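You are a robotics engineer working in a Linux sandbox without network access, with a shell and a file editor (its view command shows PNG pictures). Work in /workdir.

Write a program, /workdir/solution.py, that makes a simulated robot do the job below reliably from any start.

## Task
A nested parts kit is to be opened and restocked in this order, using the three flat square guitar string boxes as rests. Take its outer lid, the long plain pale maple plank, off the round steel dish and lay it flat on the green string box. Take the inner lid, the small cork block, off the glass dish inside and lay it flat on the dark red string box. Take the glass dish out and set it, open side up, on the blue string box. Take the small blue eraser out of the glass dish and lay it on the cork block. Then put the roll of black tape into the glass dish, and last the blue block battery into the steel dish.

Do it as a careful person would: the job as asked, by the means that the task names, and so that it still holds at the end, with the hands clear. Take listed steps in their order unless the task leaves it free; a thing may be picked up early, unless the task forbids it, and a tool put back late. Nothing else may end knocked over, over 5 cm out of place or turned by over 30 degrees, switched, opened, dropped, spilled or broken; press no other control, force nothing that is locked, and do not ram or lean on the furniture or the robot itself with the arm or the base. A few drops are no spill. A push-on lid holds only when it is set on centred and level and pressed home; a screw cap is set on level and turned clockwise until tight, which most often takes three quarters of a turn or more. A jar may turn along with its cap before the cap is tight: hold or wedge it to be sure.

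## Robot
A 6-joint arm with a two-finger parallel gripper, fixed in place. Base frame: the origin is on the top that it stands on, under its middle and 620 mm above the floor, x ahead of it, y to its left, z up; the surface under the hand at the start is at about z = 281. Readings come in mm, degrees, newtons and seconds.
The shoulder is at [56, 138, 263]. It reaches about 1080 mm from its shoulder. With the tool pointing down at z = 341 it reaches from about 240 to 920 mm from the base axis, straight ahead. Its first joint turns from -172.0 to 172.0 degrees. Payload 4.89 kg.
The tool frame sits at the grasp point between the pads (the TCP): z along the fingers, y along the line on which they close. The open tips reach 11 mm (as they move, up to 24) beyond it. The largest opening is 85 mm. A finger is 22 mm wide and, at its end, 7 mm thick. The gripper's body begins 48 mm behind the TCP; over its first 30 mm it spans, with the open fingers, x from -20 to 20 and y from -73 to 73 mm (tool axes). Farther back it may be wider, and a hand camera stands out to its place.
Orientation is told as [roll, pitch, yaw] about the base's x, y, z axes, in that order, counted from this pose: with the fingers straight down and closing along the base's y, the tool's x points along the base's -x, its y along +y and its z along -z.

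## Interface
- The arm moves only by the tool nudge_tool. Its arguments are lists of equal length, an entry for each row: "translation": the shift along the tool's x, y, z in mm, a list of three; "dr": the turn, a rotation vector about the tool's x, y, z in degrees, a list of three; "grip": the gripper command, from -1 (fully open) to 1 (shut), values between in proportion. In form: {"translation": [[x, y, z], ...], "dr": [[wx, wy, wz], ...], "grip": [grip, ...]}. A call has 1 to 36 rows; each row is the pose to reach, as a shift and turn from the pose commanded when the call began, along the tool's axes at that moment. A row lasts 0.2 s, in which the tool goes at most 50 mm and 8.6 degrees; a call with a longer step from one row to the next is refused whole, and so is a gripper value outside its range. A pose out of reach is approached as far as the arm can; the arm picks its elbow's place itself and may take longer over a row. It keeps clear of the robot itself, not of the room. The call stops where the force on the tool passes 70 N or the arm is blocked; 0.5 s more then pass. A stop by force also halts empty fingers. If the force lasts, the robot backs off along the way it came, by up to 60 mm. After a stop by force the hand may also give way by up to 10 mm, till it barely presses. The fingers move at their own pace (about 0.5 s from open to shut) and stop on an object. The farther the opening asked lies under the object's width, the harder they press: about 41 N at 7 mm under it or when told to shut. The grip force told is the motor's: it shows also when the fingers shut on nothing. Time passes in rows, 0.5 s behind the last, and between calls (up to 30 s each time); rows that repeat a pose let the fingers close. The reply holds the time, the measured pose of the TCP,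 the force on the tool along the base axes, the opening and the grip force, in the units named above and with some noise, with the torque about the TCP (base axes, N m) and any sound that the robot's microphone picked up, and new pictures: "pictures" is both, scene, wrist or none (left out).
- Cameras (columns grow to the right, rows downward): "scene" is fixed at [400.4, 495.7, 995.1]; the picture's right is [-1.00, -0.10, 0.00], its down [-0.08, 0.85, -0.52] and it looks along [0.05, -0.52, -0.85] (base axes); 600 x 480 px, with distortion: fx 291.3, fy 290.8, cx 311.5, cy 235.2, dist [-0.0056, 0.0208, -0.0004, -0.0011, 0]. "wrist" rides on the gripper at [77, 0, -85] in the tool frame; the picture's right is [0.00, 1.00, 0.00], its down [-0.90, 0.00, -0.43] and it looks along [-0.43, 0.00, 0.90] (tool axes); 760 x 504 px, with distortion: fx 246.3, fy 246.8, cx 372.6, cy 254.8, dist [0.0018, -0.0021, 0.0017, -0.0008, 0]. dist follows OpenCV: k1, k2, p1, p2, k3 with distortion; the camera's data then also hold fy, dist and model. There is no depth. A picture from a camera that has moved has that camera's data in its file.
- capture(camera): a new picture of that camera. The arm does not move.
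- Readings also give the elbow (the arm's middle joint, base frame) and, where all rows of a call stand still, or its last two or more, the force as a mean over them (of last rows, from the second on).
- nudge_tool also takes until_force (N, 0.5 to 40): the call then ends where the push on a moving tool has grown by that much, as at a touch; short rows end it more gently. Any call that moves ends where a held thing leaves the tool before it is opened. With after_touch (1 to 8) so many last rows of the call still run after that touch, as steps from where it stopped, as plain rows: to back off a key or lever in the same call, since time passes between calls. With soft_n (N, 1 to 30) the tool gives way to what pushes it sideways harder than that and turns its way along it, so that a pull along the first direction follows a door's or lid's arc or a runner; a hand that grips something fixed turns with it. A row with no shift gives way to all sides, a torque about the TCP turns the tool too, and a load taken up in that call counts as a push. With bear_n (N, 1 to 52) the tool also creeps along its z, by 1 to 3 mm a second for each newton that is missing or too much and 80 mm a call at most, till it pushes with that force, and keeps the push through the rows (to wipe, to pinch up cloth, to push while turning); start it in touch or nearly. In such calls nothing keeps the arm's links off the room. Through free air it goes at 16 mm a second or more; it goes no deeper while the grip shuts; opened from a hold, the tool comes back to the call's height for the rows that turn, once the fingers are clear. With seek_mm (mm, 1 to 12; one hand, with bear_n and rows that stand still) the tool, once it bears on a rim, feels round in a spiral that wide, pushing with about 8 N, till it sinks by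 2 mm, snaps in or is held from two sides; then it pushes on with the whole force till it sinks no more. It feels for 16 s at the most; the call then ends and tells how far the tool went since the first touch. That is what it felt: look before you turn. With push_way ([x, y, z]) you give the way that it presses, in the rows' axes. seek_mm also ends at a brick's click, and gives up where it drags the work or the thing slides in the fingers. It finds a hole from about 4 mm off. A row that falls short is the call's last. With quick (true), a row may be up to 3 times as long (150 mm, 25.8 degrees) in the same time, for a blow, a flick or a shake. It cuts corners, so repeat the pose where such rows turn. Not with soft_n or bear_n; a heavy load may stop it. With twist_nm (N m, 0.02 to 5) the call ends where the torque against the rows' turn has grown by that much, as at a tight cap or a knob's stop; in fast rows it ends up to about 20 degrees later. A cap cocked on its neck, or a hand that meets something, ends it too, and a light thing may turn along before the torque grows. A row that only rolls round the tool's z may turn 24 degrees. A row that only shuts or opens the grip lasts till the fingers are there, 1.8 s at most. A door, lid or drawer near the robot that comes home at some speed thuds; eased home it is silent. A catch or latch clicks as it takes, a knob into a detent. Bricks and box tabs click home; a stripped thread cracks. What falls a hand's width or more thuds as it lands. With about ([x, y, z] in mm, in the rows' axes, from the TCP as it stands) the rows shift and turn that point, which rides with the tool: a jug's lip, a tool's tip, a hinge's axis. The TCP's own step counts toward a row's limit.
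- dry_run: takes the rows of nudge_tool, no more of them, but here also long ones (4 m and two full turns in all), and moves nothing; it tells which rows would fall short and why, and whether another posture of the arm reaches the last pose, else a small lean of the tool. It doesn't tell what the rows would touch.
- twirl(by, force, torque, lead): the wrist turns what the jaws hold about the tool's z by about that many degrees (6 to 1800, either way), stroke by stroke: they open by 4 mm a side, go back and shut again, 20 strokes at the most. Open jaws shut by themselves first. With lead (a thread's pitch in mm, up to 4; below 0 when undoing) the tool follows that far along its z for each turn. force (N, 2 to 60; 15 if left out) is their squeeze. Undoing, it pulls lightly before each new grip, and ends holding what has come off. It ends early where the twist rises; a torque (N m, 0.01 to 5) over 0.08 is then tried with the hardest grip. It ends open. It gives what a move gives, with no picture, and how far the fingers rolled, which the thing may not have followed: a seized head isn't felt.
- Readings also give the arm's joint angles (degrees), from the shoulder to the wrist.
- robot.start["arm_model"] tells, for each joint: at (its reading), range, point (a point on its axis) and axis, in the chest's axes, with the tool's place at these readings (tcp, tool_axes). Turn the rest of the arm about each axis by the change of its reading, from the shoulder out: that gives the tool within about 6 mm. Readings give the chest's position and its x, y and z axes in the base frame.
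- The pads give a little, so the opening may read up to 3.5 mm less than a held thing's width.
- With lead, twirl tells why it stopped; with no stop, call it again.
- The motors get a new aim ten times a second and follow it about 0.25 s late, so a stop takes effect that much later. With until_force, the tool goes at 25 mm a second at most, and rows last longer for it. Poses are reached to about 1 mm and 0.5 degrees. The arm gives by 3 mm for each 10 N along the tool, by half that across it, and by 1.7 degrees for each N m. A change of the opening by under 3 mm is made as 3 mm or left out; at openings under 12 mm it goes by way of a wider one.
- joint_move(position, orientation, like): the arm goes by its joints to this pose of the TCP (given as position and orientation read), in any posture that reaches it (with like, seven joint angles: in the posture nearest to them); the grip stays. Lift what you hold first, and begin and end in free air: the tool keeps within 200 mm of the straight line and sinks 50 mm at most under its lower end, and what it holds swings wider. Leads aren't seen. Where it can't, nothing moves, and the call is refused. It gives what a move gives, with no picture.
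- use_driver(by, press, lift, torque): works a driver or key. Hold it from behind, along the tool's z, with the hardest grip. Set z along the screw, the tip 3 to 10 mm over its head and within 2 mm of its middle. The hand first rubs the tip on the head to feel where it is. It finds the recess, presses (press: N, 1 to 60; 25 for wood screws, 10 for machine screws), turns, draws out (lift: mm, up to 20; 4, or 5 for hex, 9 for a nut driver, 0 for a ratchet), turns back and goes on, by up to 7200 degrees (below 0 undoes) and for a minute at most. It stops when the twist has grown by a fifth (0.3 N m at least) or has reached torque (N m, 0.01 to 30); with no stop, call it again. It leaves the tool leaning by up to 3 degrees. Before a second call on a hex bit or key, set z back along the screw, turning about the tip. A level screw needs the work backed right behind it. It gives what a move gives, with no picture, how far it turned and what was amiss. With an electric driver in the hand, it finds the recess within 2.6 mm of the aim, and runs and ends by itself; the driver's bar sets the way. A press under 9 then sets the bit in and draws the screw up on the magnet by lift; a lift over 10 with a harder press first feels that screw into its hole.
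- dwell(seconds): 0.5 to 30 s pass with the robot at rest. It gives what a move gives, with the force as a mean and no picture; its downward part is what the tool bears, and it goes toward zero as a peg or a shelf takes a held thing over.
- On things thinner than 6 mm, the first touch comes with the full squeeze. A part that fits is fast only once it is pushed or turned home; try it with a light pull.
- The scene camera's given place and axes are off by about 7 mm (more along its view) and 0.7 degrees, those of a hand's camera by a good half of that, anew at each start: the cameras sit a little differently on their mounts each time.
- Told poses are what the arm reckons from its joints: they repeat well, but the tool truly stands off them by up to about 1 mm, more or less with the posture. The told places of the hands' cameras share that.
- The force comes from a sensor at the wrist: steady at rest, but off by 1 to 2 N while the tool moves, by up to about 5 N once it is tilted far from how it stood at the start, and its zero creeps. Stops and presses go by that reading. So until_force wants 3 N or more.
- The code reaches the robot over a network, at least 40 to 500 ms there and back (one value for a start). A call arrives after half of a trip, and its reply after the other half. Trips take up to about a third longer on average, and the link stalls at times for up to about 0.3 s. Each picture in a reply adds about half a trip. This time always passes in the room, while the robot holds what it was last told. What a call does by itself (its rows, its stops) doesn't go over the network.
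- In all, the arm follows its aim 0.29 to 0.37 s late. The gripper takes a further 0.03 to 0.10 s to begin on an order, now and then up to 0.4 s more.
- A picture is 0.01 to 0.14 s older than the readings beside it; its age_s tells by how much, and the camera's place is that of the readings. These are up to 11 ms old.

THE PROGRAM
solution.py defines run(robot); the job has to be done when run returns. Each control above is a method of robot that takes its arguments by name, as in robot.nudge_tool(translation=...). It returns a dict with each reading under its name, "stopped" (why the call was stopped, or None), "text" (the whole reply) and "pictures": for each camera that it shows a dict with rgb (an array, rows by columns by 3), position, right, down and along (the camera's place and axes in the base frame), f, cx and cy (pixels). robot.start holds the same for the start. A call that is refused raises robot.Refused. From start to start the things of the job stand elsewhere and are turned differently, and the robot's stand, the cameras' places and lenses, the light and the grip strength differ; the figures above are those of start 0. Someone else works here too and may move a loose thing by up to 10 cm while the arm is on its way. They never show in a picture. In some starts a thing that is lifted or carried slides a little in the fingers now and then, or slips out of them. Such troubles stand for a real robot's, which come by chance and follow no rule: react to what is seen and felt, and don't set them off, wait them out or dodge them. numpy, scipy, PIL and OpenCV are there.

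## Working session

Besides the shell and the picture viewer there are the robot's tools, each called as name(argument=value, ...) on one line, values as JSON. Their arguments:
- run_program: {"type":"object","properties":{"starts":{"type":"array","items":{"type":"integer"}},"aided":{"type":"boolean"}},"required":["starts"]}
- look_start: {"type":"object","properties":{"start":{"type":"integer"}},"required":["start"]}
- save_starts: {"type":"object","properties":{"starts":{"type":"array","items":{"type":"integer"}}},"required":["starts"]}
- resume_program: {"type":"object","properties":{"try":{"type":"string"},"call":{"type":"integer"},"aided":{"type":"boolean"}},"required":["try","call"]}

Start 0 reads:
clock: 0.0
position: [360.9, 143.3, 598.1]
orientation: [0.0, 0.0, 0.0]
contact_force: [0.0, 0.0, 0.0]
moment: [0.0, 0.0, 0.0]
gripper_width: 85.3
grip_force: 0.0
joint angles: [1.8, -19.9, 0.0, 83.0, 63.1, 90.0, 1.8]
elbow: [-84.9, 3.0, 662.9]
chest position: [0.1, 0.1, 262.9]
chest axes: [[1.0, 0.0, 0.0], [0.0, 1.0, 0.0], [0.0, 0.0, 1.0]]
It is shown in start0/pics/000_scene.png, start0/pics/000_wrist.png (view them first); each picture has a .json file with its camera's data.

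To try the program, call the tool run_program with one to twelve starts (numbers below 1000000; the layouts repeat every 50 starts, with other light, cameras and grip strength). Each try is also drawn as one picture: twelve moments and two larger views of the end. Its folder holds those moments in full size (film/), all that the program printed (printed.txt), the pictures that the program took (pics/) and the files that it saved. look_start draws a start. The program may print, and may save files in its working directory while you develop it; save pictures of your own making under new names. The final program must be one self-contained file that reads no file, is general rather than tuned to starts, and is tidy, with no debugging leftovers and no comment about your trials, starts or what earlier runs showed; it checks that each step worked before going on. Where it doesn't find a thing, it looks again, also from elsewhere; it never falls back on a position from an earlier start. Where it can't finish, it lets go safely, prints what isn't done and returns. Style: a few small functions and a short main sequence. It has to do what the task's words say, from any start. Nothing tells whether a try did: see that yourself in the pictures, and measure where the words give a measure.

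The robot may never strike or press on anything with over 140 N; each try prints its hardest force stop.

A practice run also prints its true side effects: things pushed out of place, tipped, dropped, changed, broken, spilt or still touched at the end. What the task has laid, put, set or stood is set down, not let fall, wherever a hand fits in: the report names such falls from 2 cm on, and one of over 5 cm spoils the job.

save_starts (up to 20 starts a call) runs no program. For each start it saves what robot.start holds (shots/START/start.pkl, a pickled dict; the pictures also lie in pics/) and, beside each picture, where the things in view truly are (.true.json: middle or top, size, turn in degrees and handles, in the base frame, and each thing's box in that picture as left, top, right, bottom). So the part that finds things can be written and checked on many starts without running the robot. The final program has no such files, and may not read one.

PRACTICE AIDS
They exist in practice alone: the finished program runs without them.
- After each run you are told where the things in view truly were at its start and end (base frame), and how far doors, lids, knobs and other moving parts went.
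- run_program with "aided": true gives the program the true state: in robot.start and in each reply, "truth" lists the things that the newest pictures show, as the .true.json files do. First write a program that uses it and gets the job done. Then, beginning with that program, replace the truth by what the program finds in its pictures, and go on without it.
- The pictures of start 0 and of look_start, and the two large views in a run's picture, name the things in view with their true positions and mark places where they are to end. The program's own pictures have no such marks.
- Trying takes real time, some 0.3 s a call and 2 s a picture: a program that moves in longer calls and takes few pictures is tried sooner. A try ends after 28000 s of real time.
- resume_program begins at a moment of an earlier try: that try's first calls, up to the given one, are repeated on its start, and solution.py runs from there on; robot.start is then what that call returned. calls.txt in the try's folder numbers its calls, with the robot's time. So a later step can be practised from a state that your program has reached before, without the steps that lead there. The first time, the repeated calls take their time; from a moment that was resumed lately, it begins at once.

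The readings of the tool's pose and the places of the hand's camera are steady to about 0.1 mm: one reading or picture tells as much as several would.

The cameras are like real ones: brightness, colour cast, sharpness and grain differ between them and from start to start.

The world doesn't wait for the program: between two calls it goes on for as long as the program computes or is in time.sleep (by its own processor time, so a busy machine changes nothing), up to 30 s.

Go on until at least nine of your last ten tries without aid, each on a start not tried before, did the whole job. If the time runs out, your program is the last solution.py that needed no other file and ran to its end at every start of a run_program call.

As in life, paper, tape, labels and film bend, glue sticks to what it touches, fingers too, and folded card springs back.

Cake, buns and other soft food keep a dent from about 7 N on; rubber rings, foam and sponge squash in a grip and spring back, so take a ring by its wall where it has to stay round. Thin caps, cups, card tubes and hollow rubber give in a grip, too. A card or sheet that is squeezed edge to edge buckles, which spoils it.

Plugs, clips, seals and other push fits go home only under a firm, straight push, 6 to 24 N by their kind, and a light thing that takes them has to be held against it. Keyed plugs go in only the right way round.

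```bash
cd /workdir; ls -laR . | head -50; cat start0/pics/*.json; python3 -c "import cv2,numpy,scipy,sys;print(cv2.__version__,numpy.__version__,scipy.__version__,sys.version)"; nproc; free -g
```

```text
.:
total 16
drwxr-xr-x  4 agent agent 4096 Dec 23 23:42 .
drwxr-xr-x 22 root  root  4096 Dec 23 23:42 ..
drwxr-xr-x  2 agent agent 4096 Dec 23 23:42 pics
drwxr-xr-x  3 agent agent 4096 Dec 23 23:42 start0

./pics:
total 8
drwxr-xr-x 2 agent agent 4096 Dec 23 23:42 .
drwxr-xr-x 4 agent agent 4096 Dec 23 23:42 ..

./start0:
total 12
drwxr-xr-x 3 agent agent 4096 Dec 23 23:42 .
drwxr-xr-x 4 agent agent 4096 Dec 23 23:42 ..
drwxr-xr-x 2 agent agent 4096 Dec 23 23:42 pics

./start0/pics:
total 988
drwxr-xr-x 2 agent agent   4096 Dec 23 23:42 .
drwxr-xr-x 3 agent agent   4096 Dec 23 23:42 ..
-rw-r--r-- 1 agent agent    274 Jan  1  1970 000_scene.json
-rw-r--r-- 1 agent agent 410617 Jan  1  1970 000_scene.png
-rw-r--r-- 1 agent agent    271 Jan  1  1970 000_wrist.json
-rw-r--r-- 1 agent agent 580314 Jan  1  1970 000_wrist.png
{"position": [400.4, 495.7, 995.1], "right": [-0.9954, -0.0962, 0.0], "down": [-0.082, 0.8478, -0.524], "along": [0.0504, -0.5216, -0.8517], "f": 291.3, "cx": 311.5, "cy": 235.2, "fy": 290.8, "dist": [-0.0056, 0.0208, -0.0004, -0.0011, 0], "model": "radial", "age_s": 0.105}{"position": [283.8, 142.9, 683.6], "right": [-0.0017, 1.0, -0.0016], "down": [0.9026, 0.0022, 0.4305], "along": [0.4305, -0.0007, -0.9026], "f": 246.3, "cx": 372.6, "cy": 254.8, "fy": 246.8, "dist": [0.0018, -0.0021, 0.0017, -0.0008, 0], "model": "radial", "age_s": 0.1}4.12.0 2.3.5 1.16.1 3.13.15 (main, Aug  5 2026, 12:25:43) [GCC 15.3.0]
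2
               total        used        free      shared  buff/cache   available
Mem:               3           0           3           0           0           3
Swap:              0           0           0
```

View /workdir/start0/pics/000_scene.png

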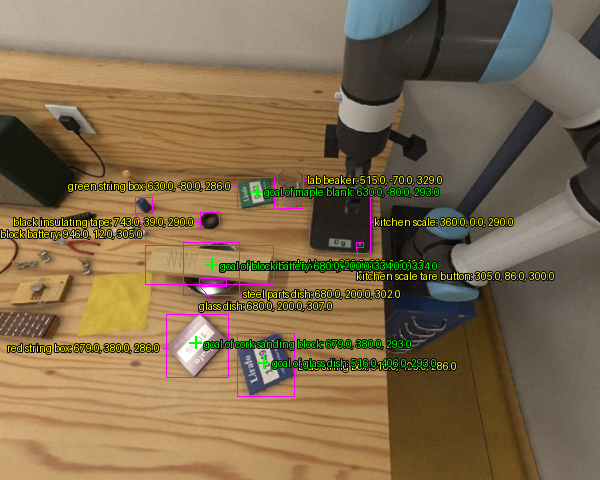

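View /workdir/start0/pics/000_wrist.png

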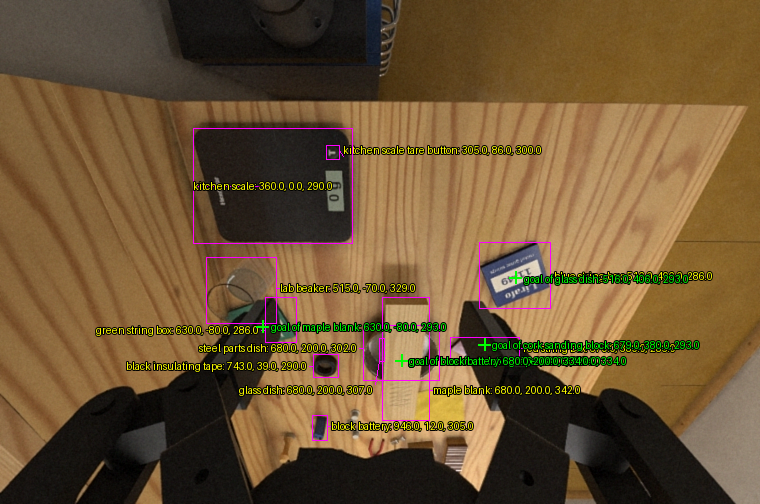

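save_starts(starts=[0,1,2,3,4,5,6,7,8,9,10,11,12,13,14,15,16,17,18,19])

```text
shots/0: start.pkl, pics/000_scene.true.json, pics/000_wrist.true.json
shots/1: start.pkl, pics/000_scene.true.json, pics/000_wrist.true.json
shots/2: start.pkl, pics/000_scene.true.json, pics/000_wrist.true.json
shots/3: start.pkl, pics/000_scene.true.json, pics/000_wrist.true.json
shots/4: start.pkl, pics/000_scene.true.json, pics/000_wrist.true.json
shots/5: start.pkl, pics/000_scene.true.json, pics/000_wrist.true.json
shots/6: start.pkl, pics/000_scene.true.json, pics/000_wrist.true.json
shots/7: start.pkl, pics/000_scene.true.json, pics/000_wrist.true.json
shots/8: start.pkl, pics/000_scene.true.json, pics/000_wrist.true.json
shots/9: start.pkl, pics/000_scene.true.json, pics/000_wrist.true.json
shots/10: start.pkl, pics/000_scene.true.json, pics/000_wrist.true.json
shots/11: start.pkl, pics/000_scene.true.json, pics/000_wrist.true.json
shots/12: start.pkl, pics/000_scene.true.json, pics/000_wrist.true.json
shots/13: start.pkl, pics/000_scene.true.json, pics/000_wrist.true.json
shots/14: start.pkl, pics/000_scene.true.json, pics/000_wrist.true.json
shots/15: start.pkl, pics/000_scene.true.json, pics/000_wrist.true.json
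shots/16: start.pkl, pics/000_scene.true.json, pics/000_wrist.true.json
shots/17: start.pkl, pics/000_scene.true.json, pics/000_wrist.true.json
shots/18: start.pkl, pics/000_scene.true.json, pics/000_wrist.true.json
shots/19: start.pkl, pics/000_scene.true.json, pics/000_wrist.true.json
```

```bash
cd /workdir; ls -R shots/0; cat shots/0/pics/000_scene.true.json; echo; python3 -c "
import pickle
s=pickle.load(open('shots/0/start.pkl','rb'))
for k,v in s.items():
    if k=='pictures':
        for c,p in v.items():
            print(c,{a:(b if a!='rgb' else b.shape) for a,b in p.items()})
    else: print(k,repr(v))
"
```

```text
shots/0:
pics
start.pkl

shots/0/pics:
000_scene.json
000_scene.png
000_scene.true.json
000_wrist.json
000_wrist.png
000_wrist.true.json
{"time_s": 0.0, "things": [{"name": "maple blank", "centre": [680.0, 200.0, 342.0], "size": [300.0, 70.0, 22.0], "yaw": 180.0, "tilt": 0, "foot_top_z": [331.0, 353.0], "box": [145, 245, 273, 284]}, {"name": "green string box", "centre": [630.0, -80.0, 286.0], "size": [100.0, 100.0, 9.0], "yaw": -71.0, "tilt": 0, "foot_top_z": [281.0, 290.0], "box": [237, 177, 274, 209]}, {"name": "red string box", "centre": [679.0, 380.0, 286.0], "size": [100.0, 100.0, 9.0], "yaw": 57.0, "tilt": 0, "foot_top_z": [281.0, 290.0], "box": [166, 314, 228, 377]}, {"name": "glass dish", "centre": [680.0, 200.0, 307.0], "size": [86.0, 84.0, 24.0], "yaw": 180.0, "tilt": 0, "foot_top_z": [295.0, 319.0], "box": [199, 278, 226, 286]}, {"name": "blue string box", "centre": [516.0, 406.0, 286.0], "size": [100.0, 100.0, 9.0], "yaw": -61.0, "tilt": 0, "foot_top_z": [281.0, 290.0], "box": [237, 333, 294, 396]}, {"name": "black insulating tape", "centre": [743.0, 39.0, 290.0], "size": [52.0, 49.0, 17.0], "yaw": -18.0, "tilt": 0, "foot_top_z": [281.0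, 298.0], "box": [200, 212, 219, 229]}, {"name": "block battery", "centre": [946.0, 12.0, 305.0], "size": [26.0, 18.0, 48.0], "yaw": 71.0, "tilt": 0, "foot_top_z": [281.0, 330.0], "box": [135, 197, 152, 213]}, {"name": "steel parts dish", "centre": [680.0, 200.0, 302.0], "size": [150.0, 146.0, 42.0], "yaw": 180.0, "tilt": 0, "foot_top_z": [281.0, 323.0], "box": [183, 242, 239, 295]}, {"name": "kitchen scale tare button", "centre": [305.0, 86.0, 300.0], "handles": [[305.0, 86.0, 302.0]], "moves": "slides", "axis": [0.0, 0.0, -1.0], "now": -0.0, "shut_open": [0.0, 2.0], "box": [356, 242, 363, 247]}, {"name": "kitchen scale", "centre": [360.0, 0.0, 290.0], "size": [170.0, 220.0, 18.0], "yaw": 180.0, "tilt": 0, "foot_top_z": [281.0, 299.0], "box": [309, 187, 370, 253]}, {"name": "lab beaker", "centre": [515.0, -70.0, 329.0], "size": [75.0, 71.0, 95.0], "yaw": 180.0, "tilt": 0, "foot_top_z": [281.0, 376.0], "box": [277, 169, 303, 208]}]}
stopped None
text 'clock: 0.0\nposition: [360.9, 143.3, 598.1]\norientation: [0.0, 0.0, 0.0]\ncontact_force: [0.0, 0.0, 0.0]\nmoment: [0.0, 0.0, 0.0]\ngripper_width: 85.3\ngrip_force: 0.0\njoint angles: [1.8, -19.9, 0.0, 83.0, 63.1, 90.0, 1.8]\nelbow: [-84.9, 3.0, 662.9]\nchest position: [0.1, 0.1, 262.9]\nchest axes: [[1.0, 0.0, 0.0], [0.0, 1.0, 0.0], [0.0, 0.0, 1.0]]'
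clock 0.0
position [360.9, 143.3, 598.1]
orientation [0.0, 0.0, 0.0]
contact_force [0.0, 0.0, 0.0]
moment [0.0, 0.0, 0.0]
gripper_width 85.3
grip_force 0.0
joint angles [1.8, -19.9, 0.0, 83.0, 63.1, 90.0, 1.8]
elbow [-84.9, 3.0, 662.9]
chest position [0.1, 0.1, 262.9]
chest axes [[1.0, 0.0, 0.0], [0.0, 1.0, 0.0], [0.0, 0.0, 1.0]]
scene {'position': array([400.4, 495.7, 995.1]), 'right': array([-0.9954, -0.0962,  0.    ]), 'down': array([-0.082 ,  0.8478, -0.524 ]), 'along': array([ 0.0504, -0.5216, -0.8517]), 'f': 291.3, 'cx': 311.5, 'cy': 235.2, 'fy': 290.8, 'dist': array([-0.0056,  0.0208, -0.0004, -0.0011,  0.    ]), 'model': 'radial', 'age_s': 0.105, 'rgb': (480, 600, 3)}
wrist {'position': array([283.8, 142.9, 683.6]), 'right': array([-0.0017,  1.    , -0.0016]), 'down': array([0.9026, 0.0022, 0.4305]), 'along': array([ 4.305e-01, -7.000e-04, -9.026e-01]), 'f': 246.3, 'cx': 372.6, 'cy': 254.8, 'fy': 246.8, 'dist': array([ 0.0018, -0.0021,  0.0017, -0.0008,  0.    ]), 'model': 'radial', 'age_s': 0.1, 'rgb': (504, 760, 3)}
arm_model {'at': [1.78, -19.88, 0.0, 82.96, 63.13, 90.02, 1.76], 'range': [[-170.0, 170.0], [-95.0, 112.0], [0.0, 0.0], [2.0, 164.0], [-66.0, 273.0], [-170.0, 170.0], [-175.0, 175.0]], 'point': [[60.0, 0.0, 0.0], [55.7, 137.9, 0.0], [55.7, 137.9, 0.0], [-84.7, 2.5, 399.7], [264.7, 13.4, 577.1], [260.8, 140.3, 577.1], [360.8, 143.4, 477.2]], 'axis': [[0.0, 0.0, 1.0], [-0.0311, 0.9995, 0.0], [0.0, 0.0, 0.0], [-0.0311, 0.9995, 0.0], [0.0311, -0.9995, 0.0], [-0.9995, -0.0311, -0.0007], [0.0007, -0.0003, -1.0]], 'slides': [False, False, False, False, False, False, False], 'tcp': [360.9, 143.3, 335.2], 'tool_axes': [[-1.0, -0.0003, -0.0007], [-0.0003, 1.0, -0.0003], [0.0007, -0.0003, -1.0]]}
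```

save_starts(starts=[20,21,22,23,24,25,26,27,28,29,30,31,32,33,34,35,36,37,38,39])

```text
shots/20: start.pkl, pics/000_scene.true.json, pics/000_wrist.true.json
shots/21: start.pkl, pics/000_scene.true.json, pics/000_wrist.true.json
shots/22: start.pkl, pics/000_scene.true.json, pics/000_wrist.true.json
shots/23: start.pkl, pics/000_scene.true.json, pics/000_wrist.true.json
shots/24: start.pkl, pics/000_scene.true.json, pics/000_wrist.true.json
shots/25: start.pkl, pics/000_scene.true.json, pics/000_wrist.true.json
shots/26: start.pkl, pics/000_scene.true.json, pics/000_wrist.true.json
shots/27: start.pkl, pics/000_scene.true.json, pics/000_wrist.true.json
shots/28: start.pkl, pics/000_scene.true.json, pics/000_wrist.true.json
shots/29: start.pkl, pics/000_scene.true.json, pics/000_wrist.true.json
shots/30: start.pkl, pics/000_scene.true.json, pics/000_wrist.true.json
shots/31: start.pkl, pics/000_scene.true.json, pics/000_wrist.true.json
shots/32: start.pkl, pics/000_scene.true.json, pics/000_wrist.true.json
shots/33: start.pkl, pics/000_scene.true.json, pics/000_wrist.true.json
shots/34: start.pkl, pics/000_scene.true.json, pics/000_wrist.true.json
shots/35: start.pkl, pics/000_scene.true.json, pics/000_wrist.true.json
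shots/36: start.pkl, pics/000_scene.true.json, pics/000_wrist.true.json
shots/37: start.pkl, pics/000_scene.true.json, pics/000_wrist.true.json
shots/38: start.pkl, pics/000_scene.true.json, pics/000_wrist.true.json
shots/39: start.pkl, pics/000_scene.true.json, pics/000_wrist.true.json
```

```bash
cd /workdir; cat > summ.py <<'E'
import pickle,json,sys,glob,os
for i in sorted(int(x) for x in os.listdir('shots')):
    if len(sys.argv)>1 and not(int(sys.argv[1])<=i<int(sys.argv[2])): continue
    s=pickle.load(open(f'shots/{i}/start.pkl','rb'))
    print('==',i,s['position'],s['orientation'],'chest',s['chest position'],'cam',s['pictures']['scene']['position'],s['pictures']['scene']['f'],s['pictures']['wrist']['f'])
    T={}
    for c in ('scene','wrist'):
        for t in json.load(open(f'shots/{i}/pics/000_{c}.true.json'))['things']:
            T.setdefault(t['name'],t).setdefault('in',[]).append(c[0])
    for n,t in T.items():
        if 'size' in t: print('   ',n[:14].ljust(14),*[int(v) for v in t['centre'][:2]],'|',*[int(v) for v in t['size']],'|',int(t['yaw']),t['tilt'],*[int(v) for v in t['foot_top_z']],''.join(t['in']))
E
python3 summ.py 0 12
```

```text
== 0 [360.9, 143.3, 598.1] [0.0, 0.0, 0.0] chest [0.1, 0.1, 262.9] cam [400.4 495.7 995.1] 291.3 246.3
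    maple blank    680 200 | 300 70 22 | 180 0 331 353 sw
    green string b 630 -80 | 100 100 9 | -71 0 281 290 sw
    red string box 679 380 | 100 100 9 | 57 0 281 290 sw
    glass dish     680 200 | 86 84 24 | 180 0 295 319 sw
    blue string bo 516 406 | 100 100 9 | -61 0 281 290 sw
    black insulati 743 39 | 52 49 17 | -18 0 281 298 sw
    block battery  946 12 | 26 18 48 | 71 0 281 330 sw
    steel parts di 680 200 | 150 146 42 | 180 0 281 323 sw
    kitchen scale  360 0 | 170 220 18 | 180 0 281 299 sw
    lab beaker     515 -70 | 75 71 95 | 180 0 281 376 sw
== 1 [470.8, 60.9, 548.3] [0.0, -0.1, 0.2] chest [0.1, -0.0, 263.0] cam [403.5 644.7 836.8] 287.5 246.3
    maple blank    680 200 | 300 70 22 | 180 0 331 353 sw
    green string b 670 -91 | 100 100 9 | 87 0 281 290 sw
    red string box 729 389 | 100 100 9 | -103 0 281 290 sw
    glass dish     680 200 | 86 84 24 | 180 0 295 319 sw
    blue string bo 478 260 | 100 100 9 | -131 0 281 290 sw
    black insulati 792 -47 | 52 49 17 | 78 0 281 298 sw
    block battery  962 -33 | 26 18 48 | 35 0 281 330 sw
    steel parts di 680 200 | 150 146 42 | 180 0 281 323 sw
    lab beaker     515 -70 | 75 71 95 | 180 0 281 376 sw
    kitchen scale  360 0 | 170 220 18 | 180 0 281 299 sw
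== 2 [470.9, -62.2, 591.6] [0.0, -0.1, -0.1] chest [0.0, 0.0, 263.0] cam [402.3 496.5 994.9] 257.7 246.3
    maple blank    680 200 | 300 70 22 | 180 0 331 353 sw
    green string b 744 -61 | 100 100 9 | 163 0 281 290 sw
    red string box 718 381 | 100 100 9 | 116 0 281 290 sw
    glass dish     680 200 | 86 84 24 | 180 0 295 319 sw
    blue string bo 371 373 | 100 100 9 | -10 0 281 290 sw
    black insulati 788 67 | 52 49 17 | -31 0 281 298 sw
    block battery  1002 36 | 26 18 48 | 179 0 281 330 sw
    steel parts di 680 200 | 150 146 42 | 180 0 281 323 sw
    lab beaker     515 -70 | 75 71 95 | 180 0 281 376 sw
    kitchen scale  360 0 | 170 220 18 | 180 0 281 299 sw
== 3 [280.6, -415.2, 538.3] [0.0, 0.0, 0.0] chest [0.0, -0.3, 262.9] cam [ 220.6 -647.1  994.5] 207.5 246.3
    maple blank    250 -680 | 300 70 22 | 90 0 331 353 sw
    green string b 89 -616 | 100 100 9 | -11 0 281 290 sw
    red string box 456 -724 | 100 100 9 | 66 0 281 290 sw
    glass dish     250 -680 | 86 84 24 | 90 0 295 319 sw
    blue string bo 310 -491 | 100 100 9 | -12 0 281 290 sw
    black insulati 207 -836 | 52 49 17 | -11 0 281 298 sw
    block battery  17 -848 | 26 18 48 | 17 0 281 330 sw
    steel parts di 250 -680 | 150 146 42 | 90 0 281 323 sw
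    kitchen scale  50 -360 | 170 220 18 | 90 0 281 299 sw
    lab beaker     -20 -515 | 75 71 95 | 90 0 281 376 sw
== 4 [422.1, 216.2, 573.1] [0.1, -0.1, 0.0] chest [0.2, 0.0, 263.1] cam [403.3 646.2 995.7] 262.4 246.3
    maple blank    680 150 | 300 70 22 | 180 0 331 353 sw
    green string b 771 -131 | 100 100 9 | -102 0 281 290 sw
    red string box 731 307 | 100 100 9 | 40 0 281 290 sw
    glass dish     680 150 | 86 84 24 | 180 0 295 319 sw
    blue string bo 429 345 | 100 100 9 | 83 0 281 290 sw
    black insulati 831 -9 | 52 49 17 | 86 0 281 298 sw
    block battery  926 -66 | 26 18 48 | 5 0 281 330 sw
    steel parts di 680 150 | 150 146 42 | 180 0 281 323 sw
    kitchen scale  360 -50 | 170 220 18 | 180 0 281 299 sw
    lab beaker     515 -120 | 75 71 95 | 180 0 281 376 sw
== 5 [350.8, 165.5, 613.2] [0.0, -0.1, 0.0] chest [-0.1, -0.1, 263.0] cam [225.2 498.1 996. ] 246.7 246.3
    maple blank    680 200 | 300 70 22 | 180 0 331 353 sw
    green string b 666 -47 | 100 100 9 | 129 0 281 290 sw
    red string box 712 360 | 100 100 9 | 30 0 281 290 sw
    glass dish     680 200 | 86 84 24 | 180 0 295 319 sw
    blue string bo 363 312 | 100 100 9 | 94 0 281 290 sw
    black insulati 938 161 | 52 49 17 | -20 0 281 298 sw
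    block battery  981 -3 | 26 18 48 | -156 0 281 330 sw
    steel parts di 680 200 | 150 146 42 | 180 0 281 323 sw
    kitchen scale  360 0 | 170 220 18 | 180 0 281 299 sw
    lab beaker     515 -70 | 75 71 95 | 180 0 281 376 sw
== 6 [472.9, -37.8, 571.6] [0.0, 0.0, 0.0] chest [0.1, -0.0, 262.8] cam [224.4 497.7 995.6] 309.1 246.3
    maple blank    680 200 | 300 70 22 | 180 0 331 353 sw
    green string b 666 -12 | 100 100 9 | 168 0 281 290 sw
    red string box 729 399 | 100 100 9 | -75 0 281 290 sw
    glass dish     680 200 | 86 84 24 | 180 0 295 319 sw
    blue string bo 540 259 | 100 100 9 | -177 0 281 290 sw
    black insulati 916 -5 | 52 49 17 | 157 0 281 298 sw
    block battery  1057 -2 | 26 18 48 | -70 0 281 330 sw
    steel parts di 680 200 | 150 146 42 | 180 0 281 323 sw
    lab beaker     515 -70 | 75 71 95 | 180 0 281 376 sw
    kitchen scale  360 0 | 170 220 18 | 180 0 281 299 sw
== 7 [455.5, 57.1, 582.1] [0.0, 0.0, -0.1] chest [0.0, -0.1, 263.1] cam [403.9 497.6 995.3] 269.3 246.3
    maple blank    680 200 | 300 70 22 | 180 0 331 353 sw
    green string b 716 45 | 100 100 9 | -33 0 281 290 sw
    red string box 671 373 | 100 100 9 | 94 0 281 290 sw
    glass dish     680 200 | 86 84 24 | 180 0 295 319 sw
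    blue string bo 363 285 | 100 100 9 | 177 0 281 290 sw
    black insulati 856 11 | 52 49 17 | -77 0 281 298 sw
    block battery  926 28 | 26 18 48 | 20 0 281 330 sw
    steel parts di 680 200 | 150 146 42 | 180 0 281 323 sw
    lab beaker     515 -70 | 75 71 95 | 180 0 281 376 sw
    kitchen scale  360 0 | 170 220 18 | 180 0 281 299 sw
== 8 [214.0, -324.2, 587.1] [-0.1, 0.0, 0.0] chest [-0.2, -0.2, 262.9] cam [  48.9 -648.7  994.1] 216.1 246.3
    maple blank    250 -680 | 300 70 22 | 90 0 331 353 sw
    green string b 21 -641 | 100 100 9 | 66 0 281 290 sw
    red string box 439 -677 | 100 100 9 | 161 0 281 290 sw
    glass dish     250 -680 | 86 84 24 | 90 0 295 319 sw
    blue string bo 289 -536 | 100 100 9 | -95 0 281 290 sw
    black insulati -7 -914 | 52 49 17 | -134 0 281 298 sw
    block battery  116 -804 | 26 18 48 | -128 0 281 330 sw
    steel parts di 250 -680 | 150 146 42 | 90 0 281 323 sw
    kitchen scale  50 -360 | 170 220 18 | 90 0 281 299 sw
    lab beaker     -20 -515 | 75 71 95 | 90 0 281 376 sw
== 9 [396.4, 259.1, 554.0] [0.1, 0.0, -0.2] chest [0.1, 0.1, 263.0] cam [221.8 644.  836.8] 282.4 246.3
    maple blank    680 200 | 300 70 22 | 180 0 331 353 sw
    green string b 744 -13 | 100 100 9 | -66 0 281 290 sw
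    red string box 679 383 | 100 100 9 | -116 0 281 290 sw
    glass dish     680 200 | 86 84 24 | 180 0 295 319 sw
    blue string bo 477 290 | 100 100 9 | 24 0 281 290 sw
    black insulati 917 16 | 52 49 17 | -75 0 281 298 sw
    block battery  931 176 | 26 18 48 | -129 0 281 330 sw
    steel parts di 680 200 | 150 146 42 | 180 0 281 323 sw
    kitchen scale  360 0 | 170 220 18 | 180 0 281 299 sw
    lab beaker     515 -70 | 75 71 95 | 180 0 281 376 sw
== 10 [468.6, 72.4, 594.9] [0.0, -0.1, -0.1] chest [0.1, -0.0, 263.0] cam [222.4 496.5 995.1] 292.2 246.3
    maple blank    680 200 | 300 70 22 | 180 0 331 353 sw
    green string b 702 -41 | 100 100 9 | 111 0 281 290 sw
    red string box 521 305 | 100 100 9 | -95 0 281 290 sw
    glass dish     680 200 | 86 84 24 | 180 0 295 319 sw
    blue string bo 366 331 | 100 100 9 | 150 0 281 290 sw
    black insulati 829 96 | 52 49 17 | 43 0 281 298 sw
    block battery  930 12 | 26 18 48 | -75 0 281 330 sw
    steel parts di 680 200 | 150 146 42 | 180 0 281 323 sw
    lab beaker     515 -70 | 75 71 95 | 180 0 281 376 sw
    kitchen scale  360 0 | 170 220 18 | 180 0 281 299 sw
== 11 [478.8, -43.8, 600.9] [0.0, 0.0, -0.1] chest [0.0, -0.3, 263.2] cam [401.4 644.2 996.5] 245.2 246.3
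    maple blank    680 150 | 300 70 22 | 180 0 331 353 sw
    green string b 630 -47 | 100 100 9 | 3 0 281 290 sw
    red string box 657 336 | 100 100 9 | 35 0 281 290 sw
    glass dish     680 150 | 86 84 24 | 180 0 295 319 sw
    blue string bo 465 293 | 100 100 9 | -37 0 281 290 sw
    black insulati 817 -21 | 52 49 17 | 43 0 281 298 sw
    block battery  1042 39 | 26 18 48 | -178 0 281 330 sw
    steel parts di 680 150 | 150 146 42 | 180 0 281 323 sw
    lab beaker     515 -120 | 75 71 95 | 180 0 281 376 sw
    kitchen scale  360 -50 | 170 220 18 | 180 0 281 299 sw
```

```bash
cd /workdir; cat > summ2.py <<'E'
import pickle,json,sys,glob,os
import numpy as np
names=set()
for i in sorted(int(x) for x in os.listdir('shots')):
    s=pickle.load(open(f'shots/{i}/start.pkl','rb'))
    T={}
    for c in ('scene','wrist'):
        for t in json.load(open(f'shots/{i}/pics/000_{c}.true.json'))['things']:
            T.setdefault(t['name'],t).setdefault('in',[]).append(c[0])
    for n,t in T.items():
        if 'size' in t: names.add((n,tuple(t['size']),tuple(t['foot_top_z'])))
    o=[]
    for n in ['maple blank','green string box','red string box','blue string box','black insulating tape','block battery','lab beaker']:
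        t=T.get(n)
        o.append(n[:3]+(':%d,%d'%tuple(t['centre'][:2])+('' if 's' in t['in'] else '!') if t else ':-'))
    print(i,*o,int(T['maple blank']['yaw']),'rb',int(np.hypot(*T['block battery']['centre'][:2])),[int(v) for v in s['pictures']['scene']['position']])
for n in sorted(names): print(n)
E
python3 summ2.py
python3 -c "
import cv2,numpy as np,pickle
ims=[pickle.load(open(f'shots/{i}/start.pkl','rb'))['pictures']['scene']['rgb'][:,:,::-1] for i in range(1,10)]
cv2.imwrite('m.png',np.vstack([np.hstack(ims[k:k+3]) for k in (0,3,6)]))"
```

```text
0 map:680,200 gre:630,-80 red:679,380 blu:516,406 bla:743,39 blo:946,12 lab:515,-70 180 rb 946 [400, 495, 995]
1 map:680,200 gre:670,-91 red:729,389 blu:478,260 bla:792,-47 blo:962,-33 lab:515,-70 180 rb 962 [403, 644, 836]
2 map:680,200 gre:744,-61 red:718,381 blu:371,373 bla:788,67 blo:1002,36 lab:515,-70 180 rb 1002 [402, 496, 994]
3 map:250,-680 gre:89,-616 red:456,-724 blu:310,-491 bla:207,-836 blo:17,-848 lab:-20,-515 90 rb 848 [220, -647, 994]
4 map:680,150 gre:771,-131 red:731,307 blu:429,345 bla:831,-9 blo:926,-66 lab:515,-120 180 rb 928 [403, 646, 995]
5 map:680,200 gre:666,-47 red:712,360 blu:363,312 bla:938,161 blo:981,-3 lab:515,-70 180 rb 981 [225, 498, 996]
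6 map:680,200 gre:666,-12 red:729,399 blu:540,259 bla:916,-5 blo:1057,-2 lab:515,-70 180 rb 1057 [224, 497, 995]
7 map:680,200 gre:716,45 red:671,373 blu:363,285 bla:856,11 blo:926,28 lab:515,-70 180 rb 926 [403, 497, 995]
8 map:250,-680 gre:21,-641 red:439,-677 blu:289,-536 bla:-7,-914 blo:116,-804 lab:-20,-515 90 rb 812 [48, -648, 994]
9 map:680,200 gre:744,-13 red:679,383 blu:477,290 bla:917,16 blo:931,176 lab:515,-70 180 rb 947 [221, 644, 836]
10 map:680,200 gre:702,-41 red:521,305 blu:366,331 bla:829,96 blo:930,12 lab:515,-70 180 rb 930 [222, 496, 995]
11 map:680,150 gre:630,-47 red:657,336 blu:465,293 bla:817,-21 blo:1042,39 lab:515,-120 180 rb 1042 [401, 644, 996]
12 map:680,150 gre:583,-6 red:735,308 blu:456,261 bla:798,13 blo:905,4 lab:515,-120 180 rb 905 [221, 645, 995]
13 map:680,200 gre:748,-39 red:683,393 blu:476,397 bla:797,178 blo:815,55 lab:515,-70 180 rb 816 [403, 644, 836]
14 map:680,200 gre:673,0 red:733,357 blu:515,294 bla:909,166 blo:910,-61 lab:515,-70 180 rb 912 [399, 496, 994]
15 map:680,200 gre:909,-38 red:668,362 blu:527,213 bla:807,80 blo:960,142 lab:515,-70 180 rb 970 [403, 495, 996]
16 map:680,200 gre:783,-64 red:739,346 blu:483,333 bla:950,-21 blo:781,74 lab:- 180 rb 784 [224, 645, 837]
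17 map:680,200 gre:769,-74 red:663,359 blu:404,352 bla:834,49 blo:794,281 lab:515,-70 180 rb 842 [398, 495, 995]
18 map:250,-680 gre:22,-692 red:440,-583 blu:333,-395 bla:45,-1005 blo:-4,-924 lab:-20,-515 90 rb 924 [397, -650, 994]
19 map:680,200 gre:831,-55 red:678,343 blu:484,408 bla:971,14 blo:971,137 lab:- 180 rb 980 [400, 644, 836]
20 map:250,-680 gre:-8,-805 red:418,-718 blu:243,-492 bla:196,-809 blo:91,-931 lab:- 90 rb 935 [52, -498, 994]
21 map:680,200 gre:685,-61 red:706,357 blu:463,199 bla:727,53 blo:1016,22 lab:- 180 rb 1016 [400, 496, 994]
22 map:680,200 gre:822,-52 red:705,361 blu:505,392 bla:928,177 blo:976,14 lab:- 180 rb 976 [401, 495, 995]
23 map:680,200 gre:774,-82 red:721,401 blu:505,376 bla:907,-15 blo:844,28 lab:515,-70 180 rb 844 [402, 496, 995]
24 map:680,200 gre:645,14 red:757,350 blu:510,339 bla:964,-14 blo:812,6 lab:515,-70 180 rb 812 [224, 645, 837]Traceback (most recent call last):
  File "/workdir/summ2.py", line 16, in <module>
    print(i,*o,int(T['maple blank']['yaw']),'rb',int(np.hypot(*T['block battery']['centre'][:2])),[int(v) for v in s['pictures']['scene']['position']])
                                                               ~^^^^^^^^^^^^^^^^^
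KeyError: 'block battery'
```

View /workdir/m.png

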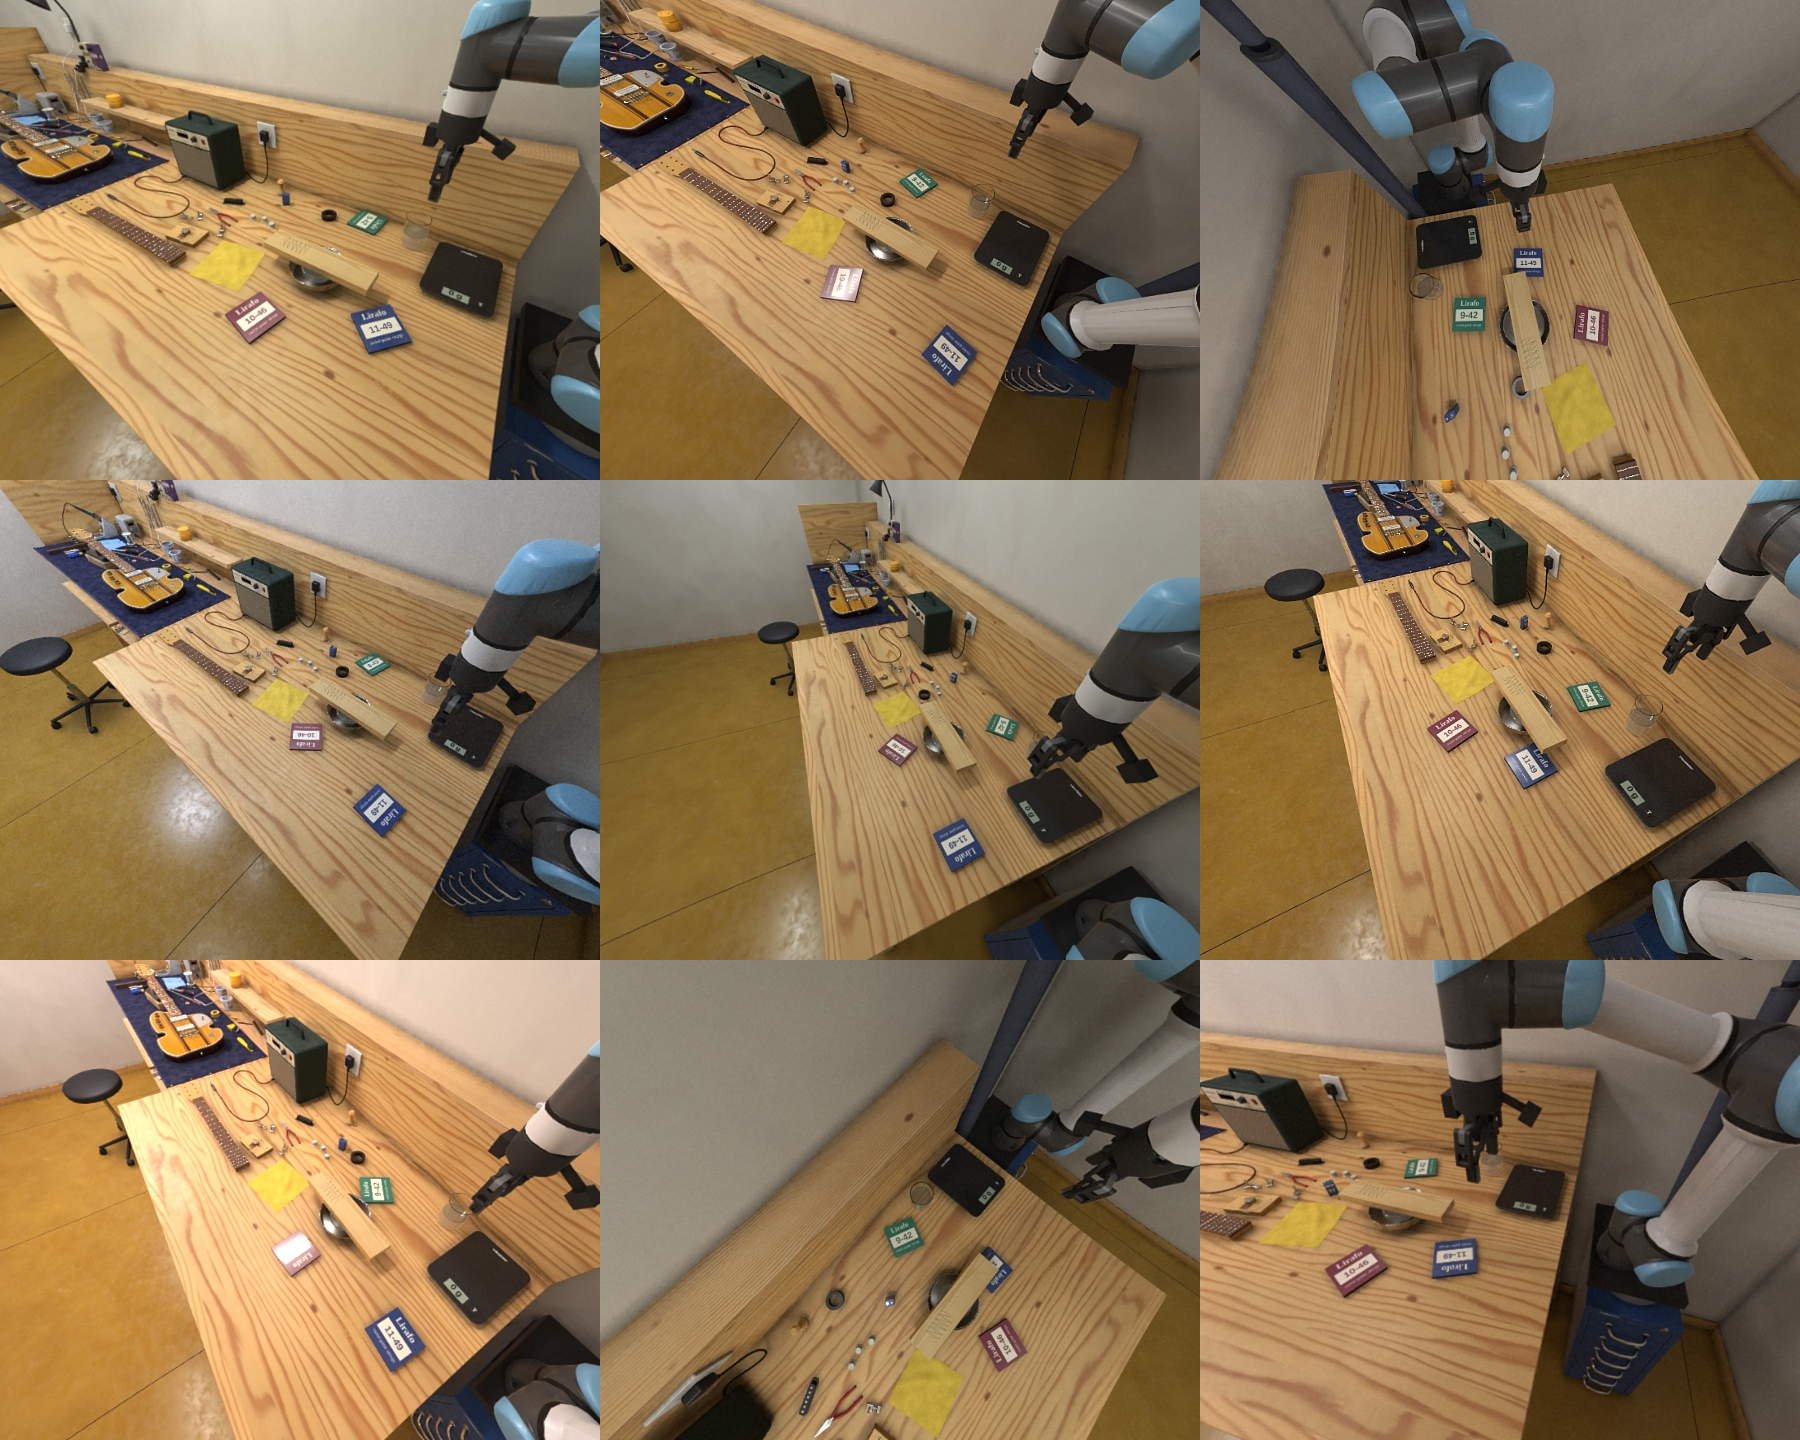

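```bash
cd /workdir; sed -i "s/,'rb',int(np.hypot(\*T\['block battery'\]\['centre'\]\[:2\]))//" summ2.py; python3 summ2.py | tail -n +26
python3 -c "
import cv2,numpy as np,pickle
ims=[pickle.load(open(f'shots/{i}/start.pkl','rb'))['pictures']['wrist']['rgb'][:,:,::-1] for i in (2,3,6,11)]
cv2.imwrite('m.png',np.vstack([np.hstack(ims[k:k+2]) for k in (0,2)]))"
```

```text
25 map:339,622 gre:505,438 red:263,803 blu:106,638 bla:500,750 blo:- lab:414,315 -135 [219, 648, 988]
26 map:339,622 gre:635,538 red:268,780 blu:126,687 bla:669,686 blo:580,664 lab:414,315 -135 [220, 648, 994]
27 map:680,200 gre:717,-31 red:726,390 blu:545,407 bla:845,-20 blo:1078,214 lab:515,-70 180 [225, 646, 837]
28 map:680,200 gre:527,69 red:751,394 blu:610,387 bla:957,28 blo:861,93 lab:- 180 [400, 495, 995]
29 map:680,200 gre:649,-8 red:698,375 blu:460,234 bla:865,3 blo:1108,-14 lab:- 180 [402, 644, 831]
30 map:680,150 gre:535,37 red:725,328 blu:515,296 bla:826,-42 blo:923,-39 lab:515,-120 180 [225, 648, 836]
31 map:680,200 gre:539,72 red:721,409 blu:488,232 bla:886,33 blo:1101,-16 lab:515,-70 180 [399, 496, 988]
32 map:680,200 gre:657,-42 red:694,367 blu:388,281 bla:846,55 blo:763,61 lab:515,-70 180 [402, 496, 995]
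33 map:680,200 gre:874,-62 red:666,353 blu:518,228 bla:862,119 blo:1001,-8 lab:515,-70 180 [223, 496, 995]
34 map:680,200 gre:519,58 red:731,402 blu:605,341 bla:943,34 blo:1098,198 lab:- 180 [400, 495, 989]
35 map:680,150 gre:737,-41 red:504,359 blu:471,150 bla:864,78 blo:1100,159 lab:515,-120 180 [403, 496, 995]
36 map:680,150 gre:729,-30 red:526,338 blu:476,178 bla:968,-27 blo:1052,-6 lab:515,-120 180 [221, 646, 995]
37 map:250,-680 gre:71,-793 red:460,-657 blu:379,-492 bla:211,-833 blo:93,-894 lab:-20,-515 90 [398, -651, 994]
38 map:250,-680 gre:-18,-676 red:399,-585 blu:294,-384 bla:62,-846 blo:232,-981 lab:- 90 [52, -648, 994]
39 map:680,200 gre:728,45 red:744,405 blu:438,211 bla:895,37 blo:1012,16 lab:515,-70 180 [403, 646, 835]
('black insulating tape', (52.0, 49.0, 17.0), (281.0, 298.0))
('block battery', (26.0, 18.0, 48.0), (281.0, 330.0))
('blue string box', (100.0, 100.0, 9.0), (281.0, 290.0))
('glass dish', (86.0, 84.0, 24.0), (295.0, 319.0))
('green string box', (100.0, 100.0, 9.0), (281.0, 290.0))
('kitchen scale', (170.0, 220.0, 18.0), (281.0, 299.0))
('lab beaker', (75.0, 71.0, 95.0), (281.0, 376.0))
('maple blank', (300.0, 70.0, 22.0), (331.0, 353.0))
('red string box', (100.0, 100.0, 9.0), (281.0, 290.0))
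('steel parts dish', (150.0, 146.0, 42.0), (281.0, 323.0))
```

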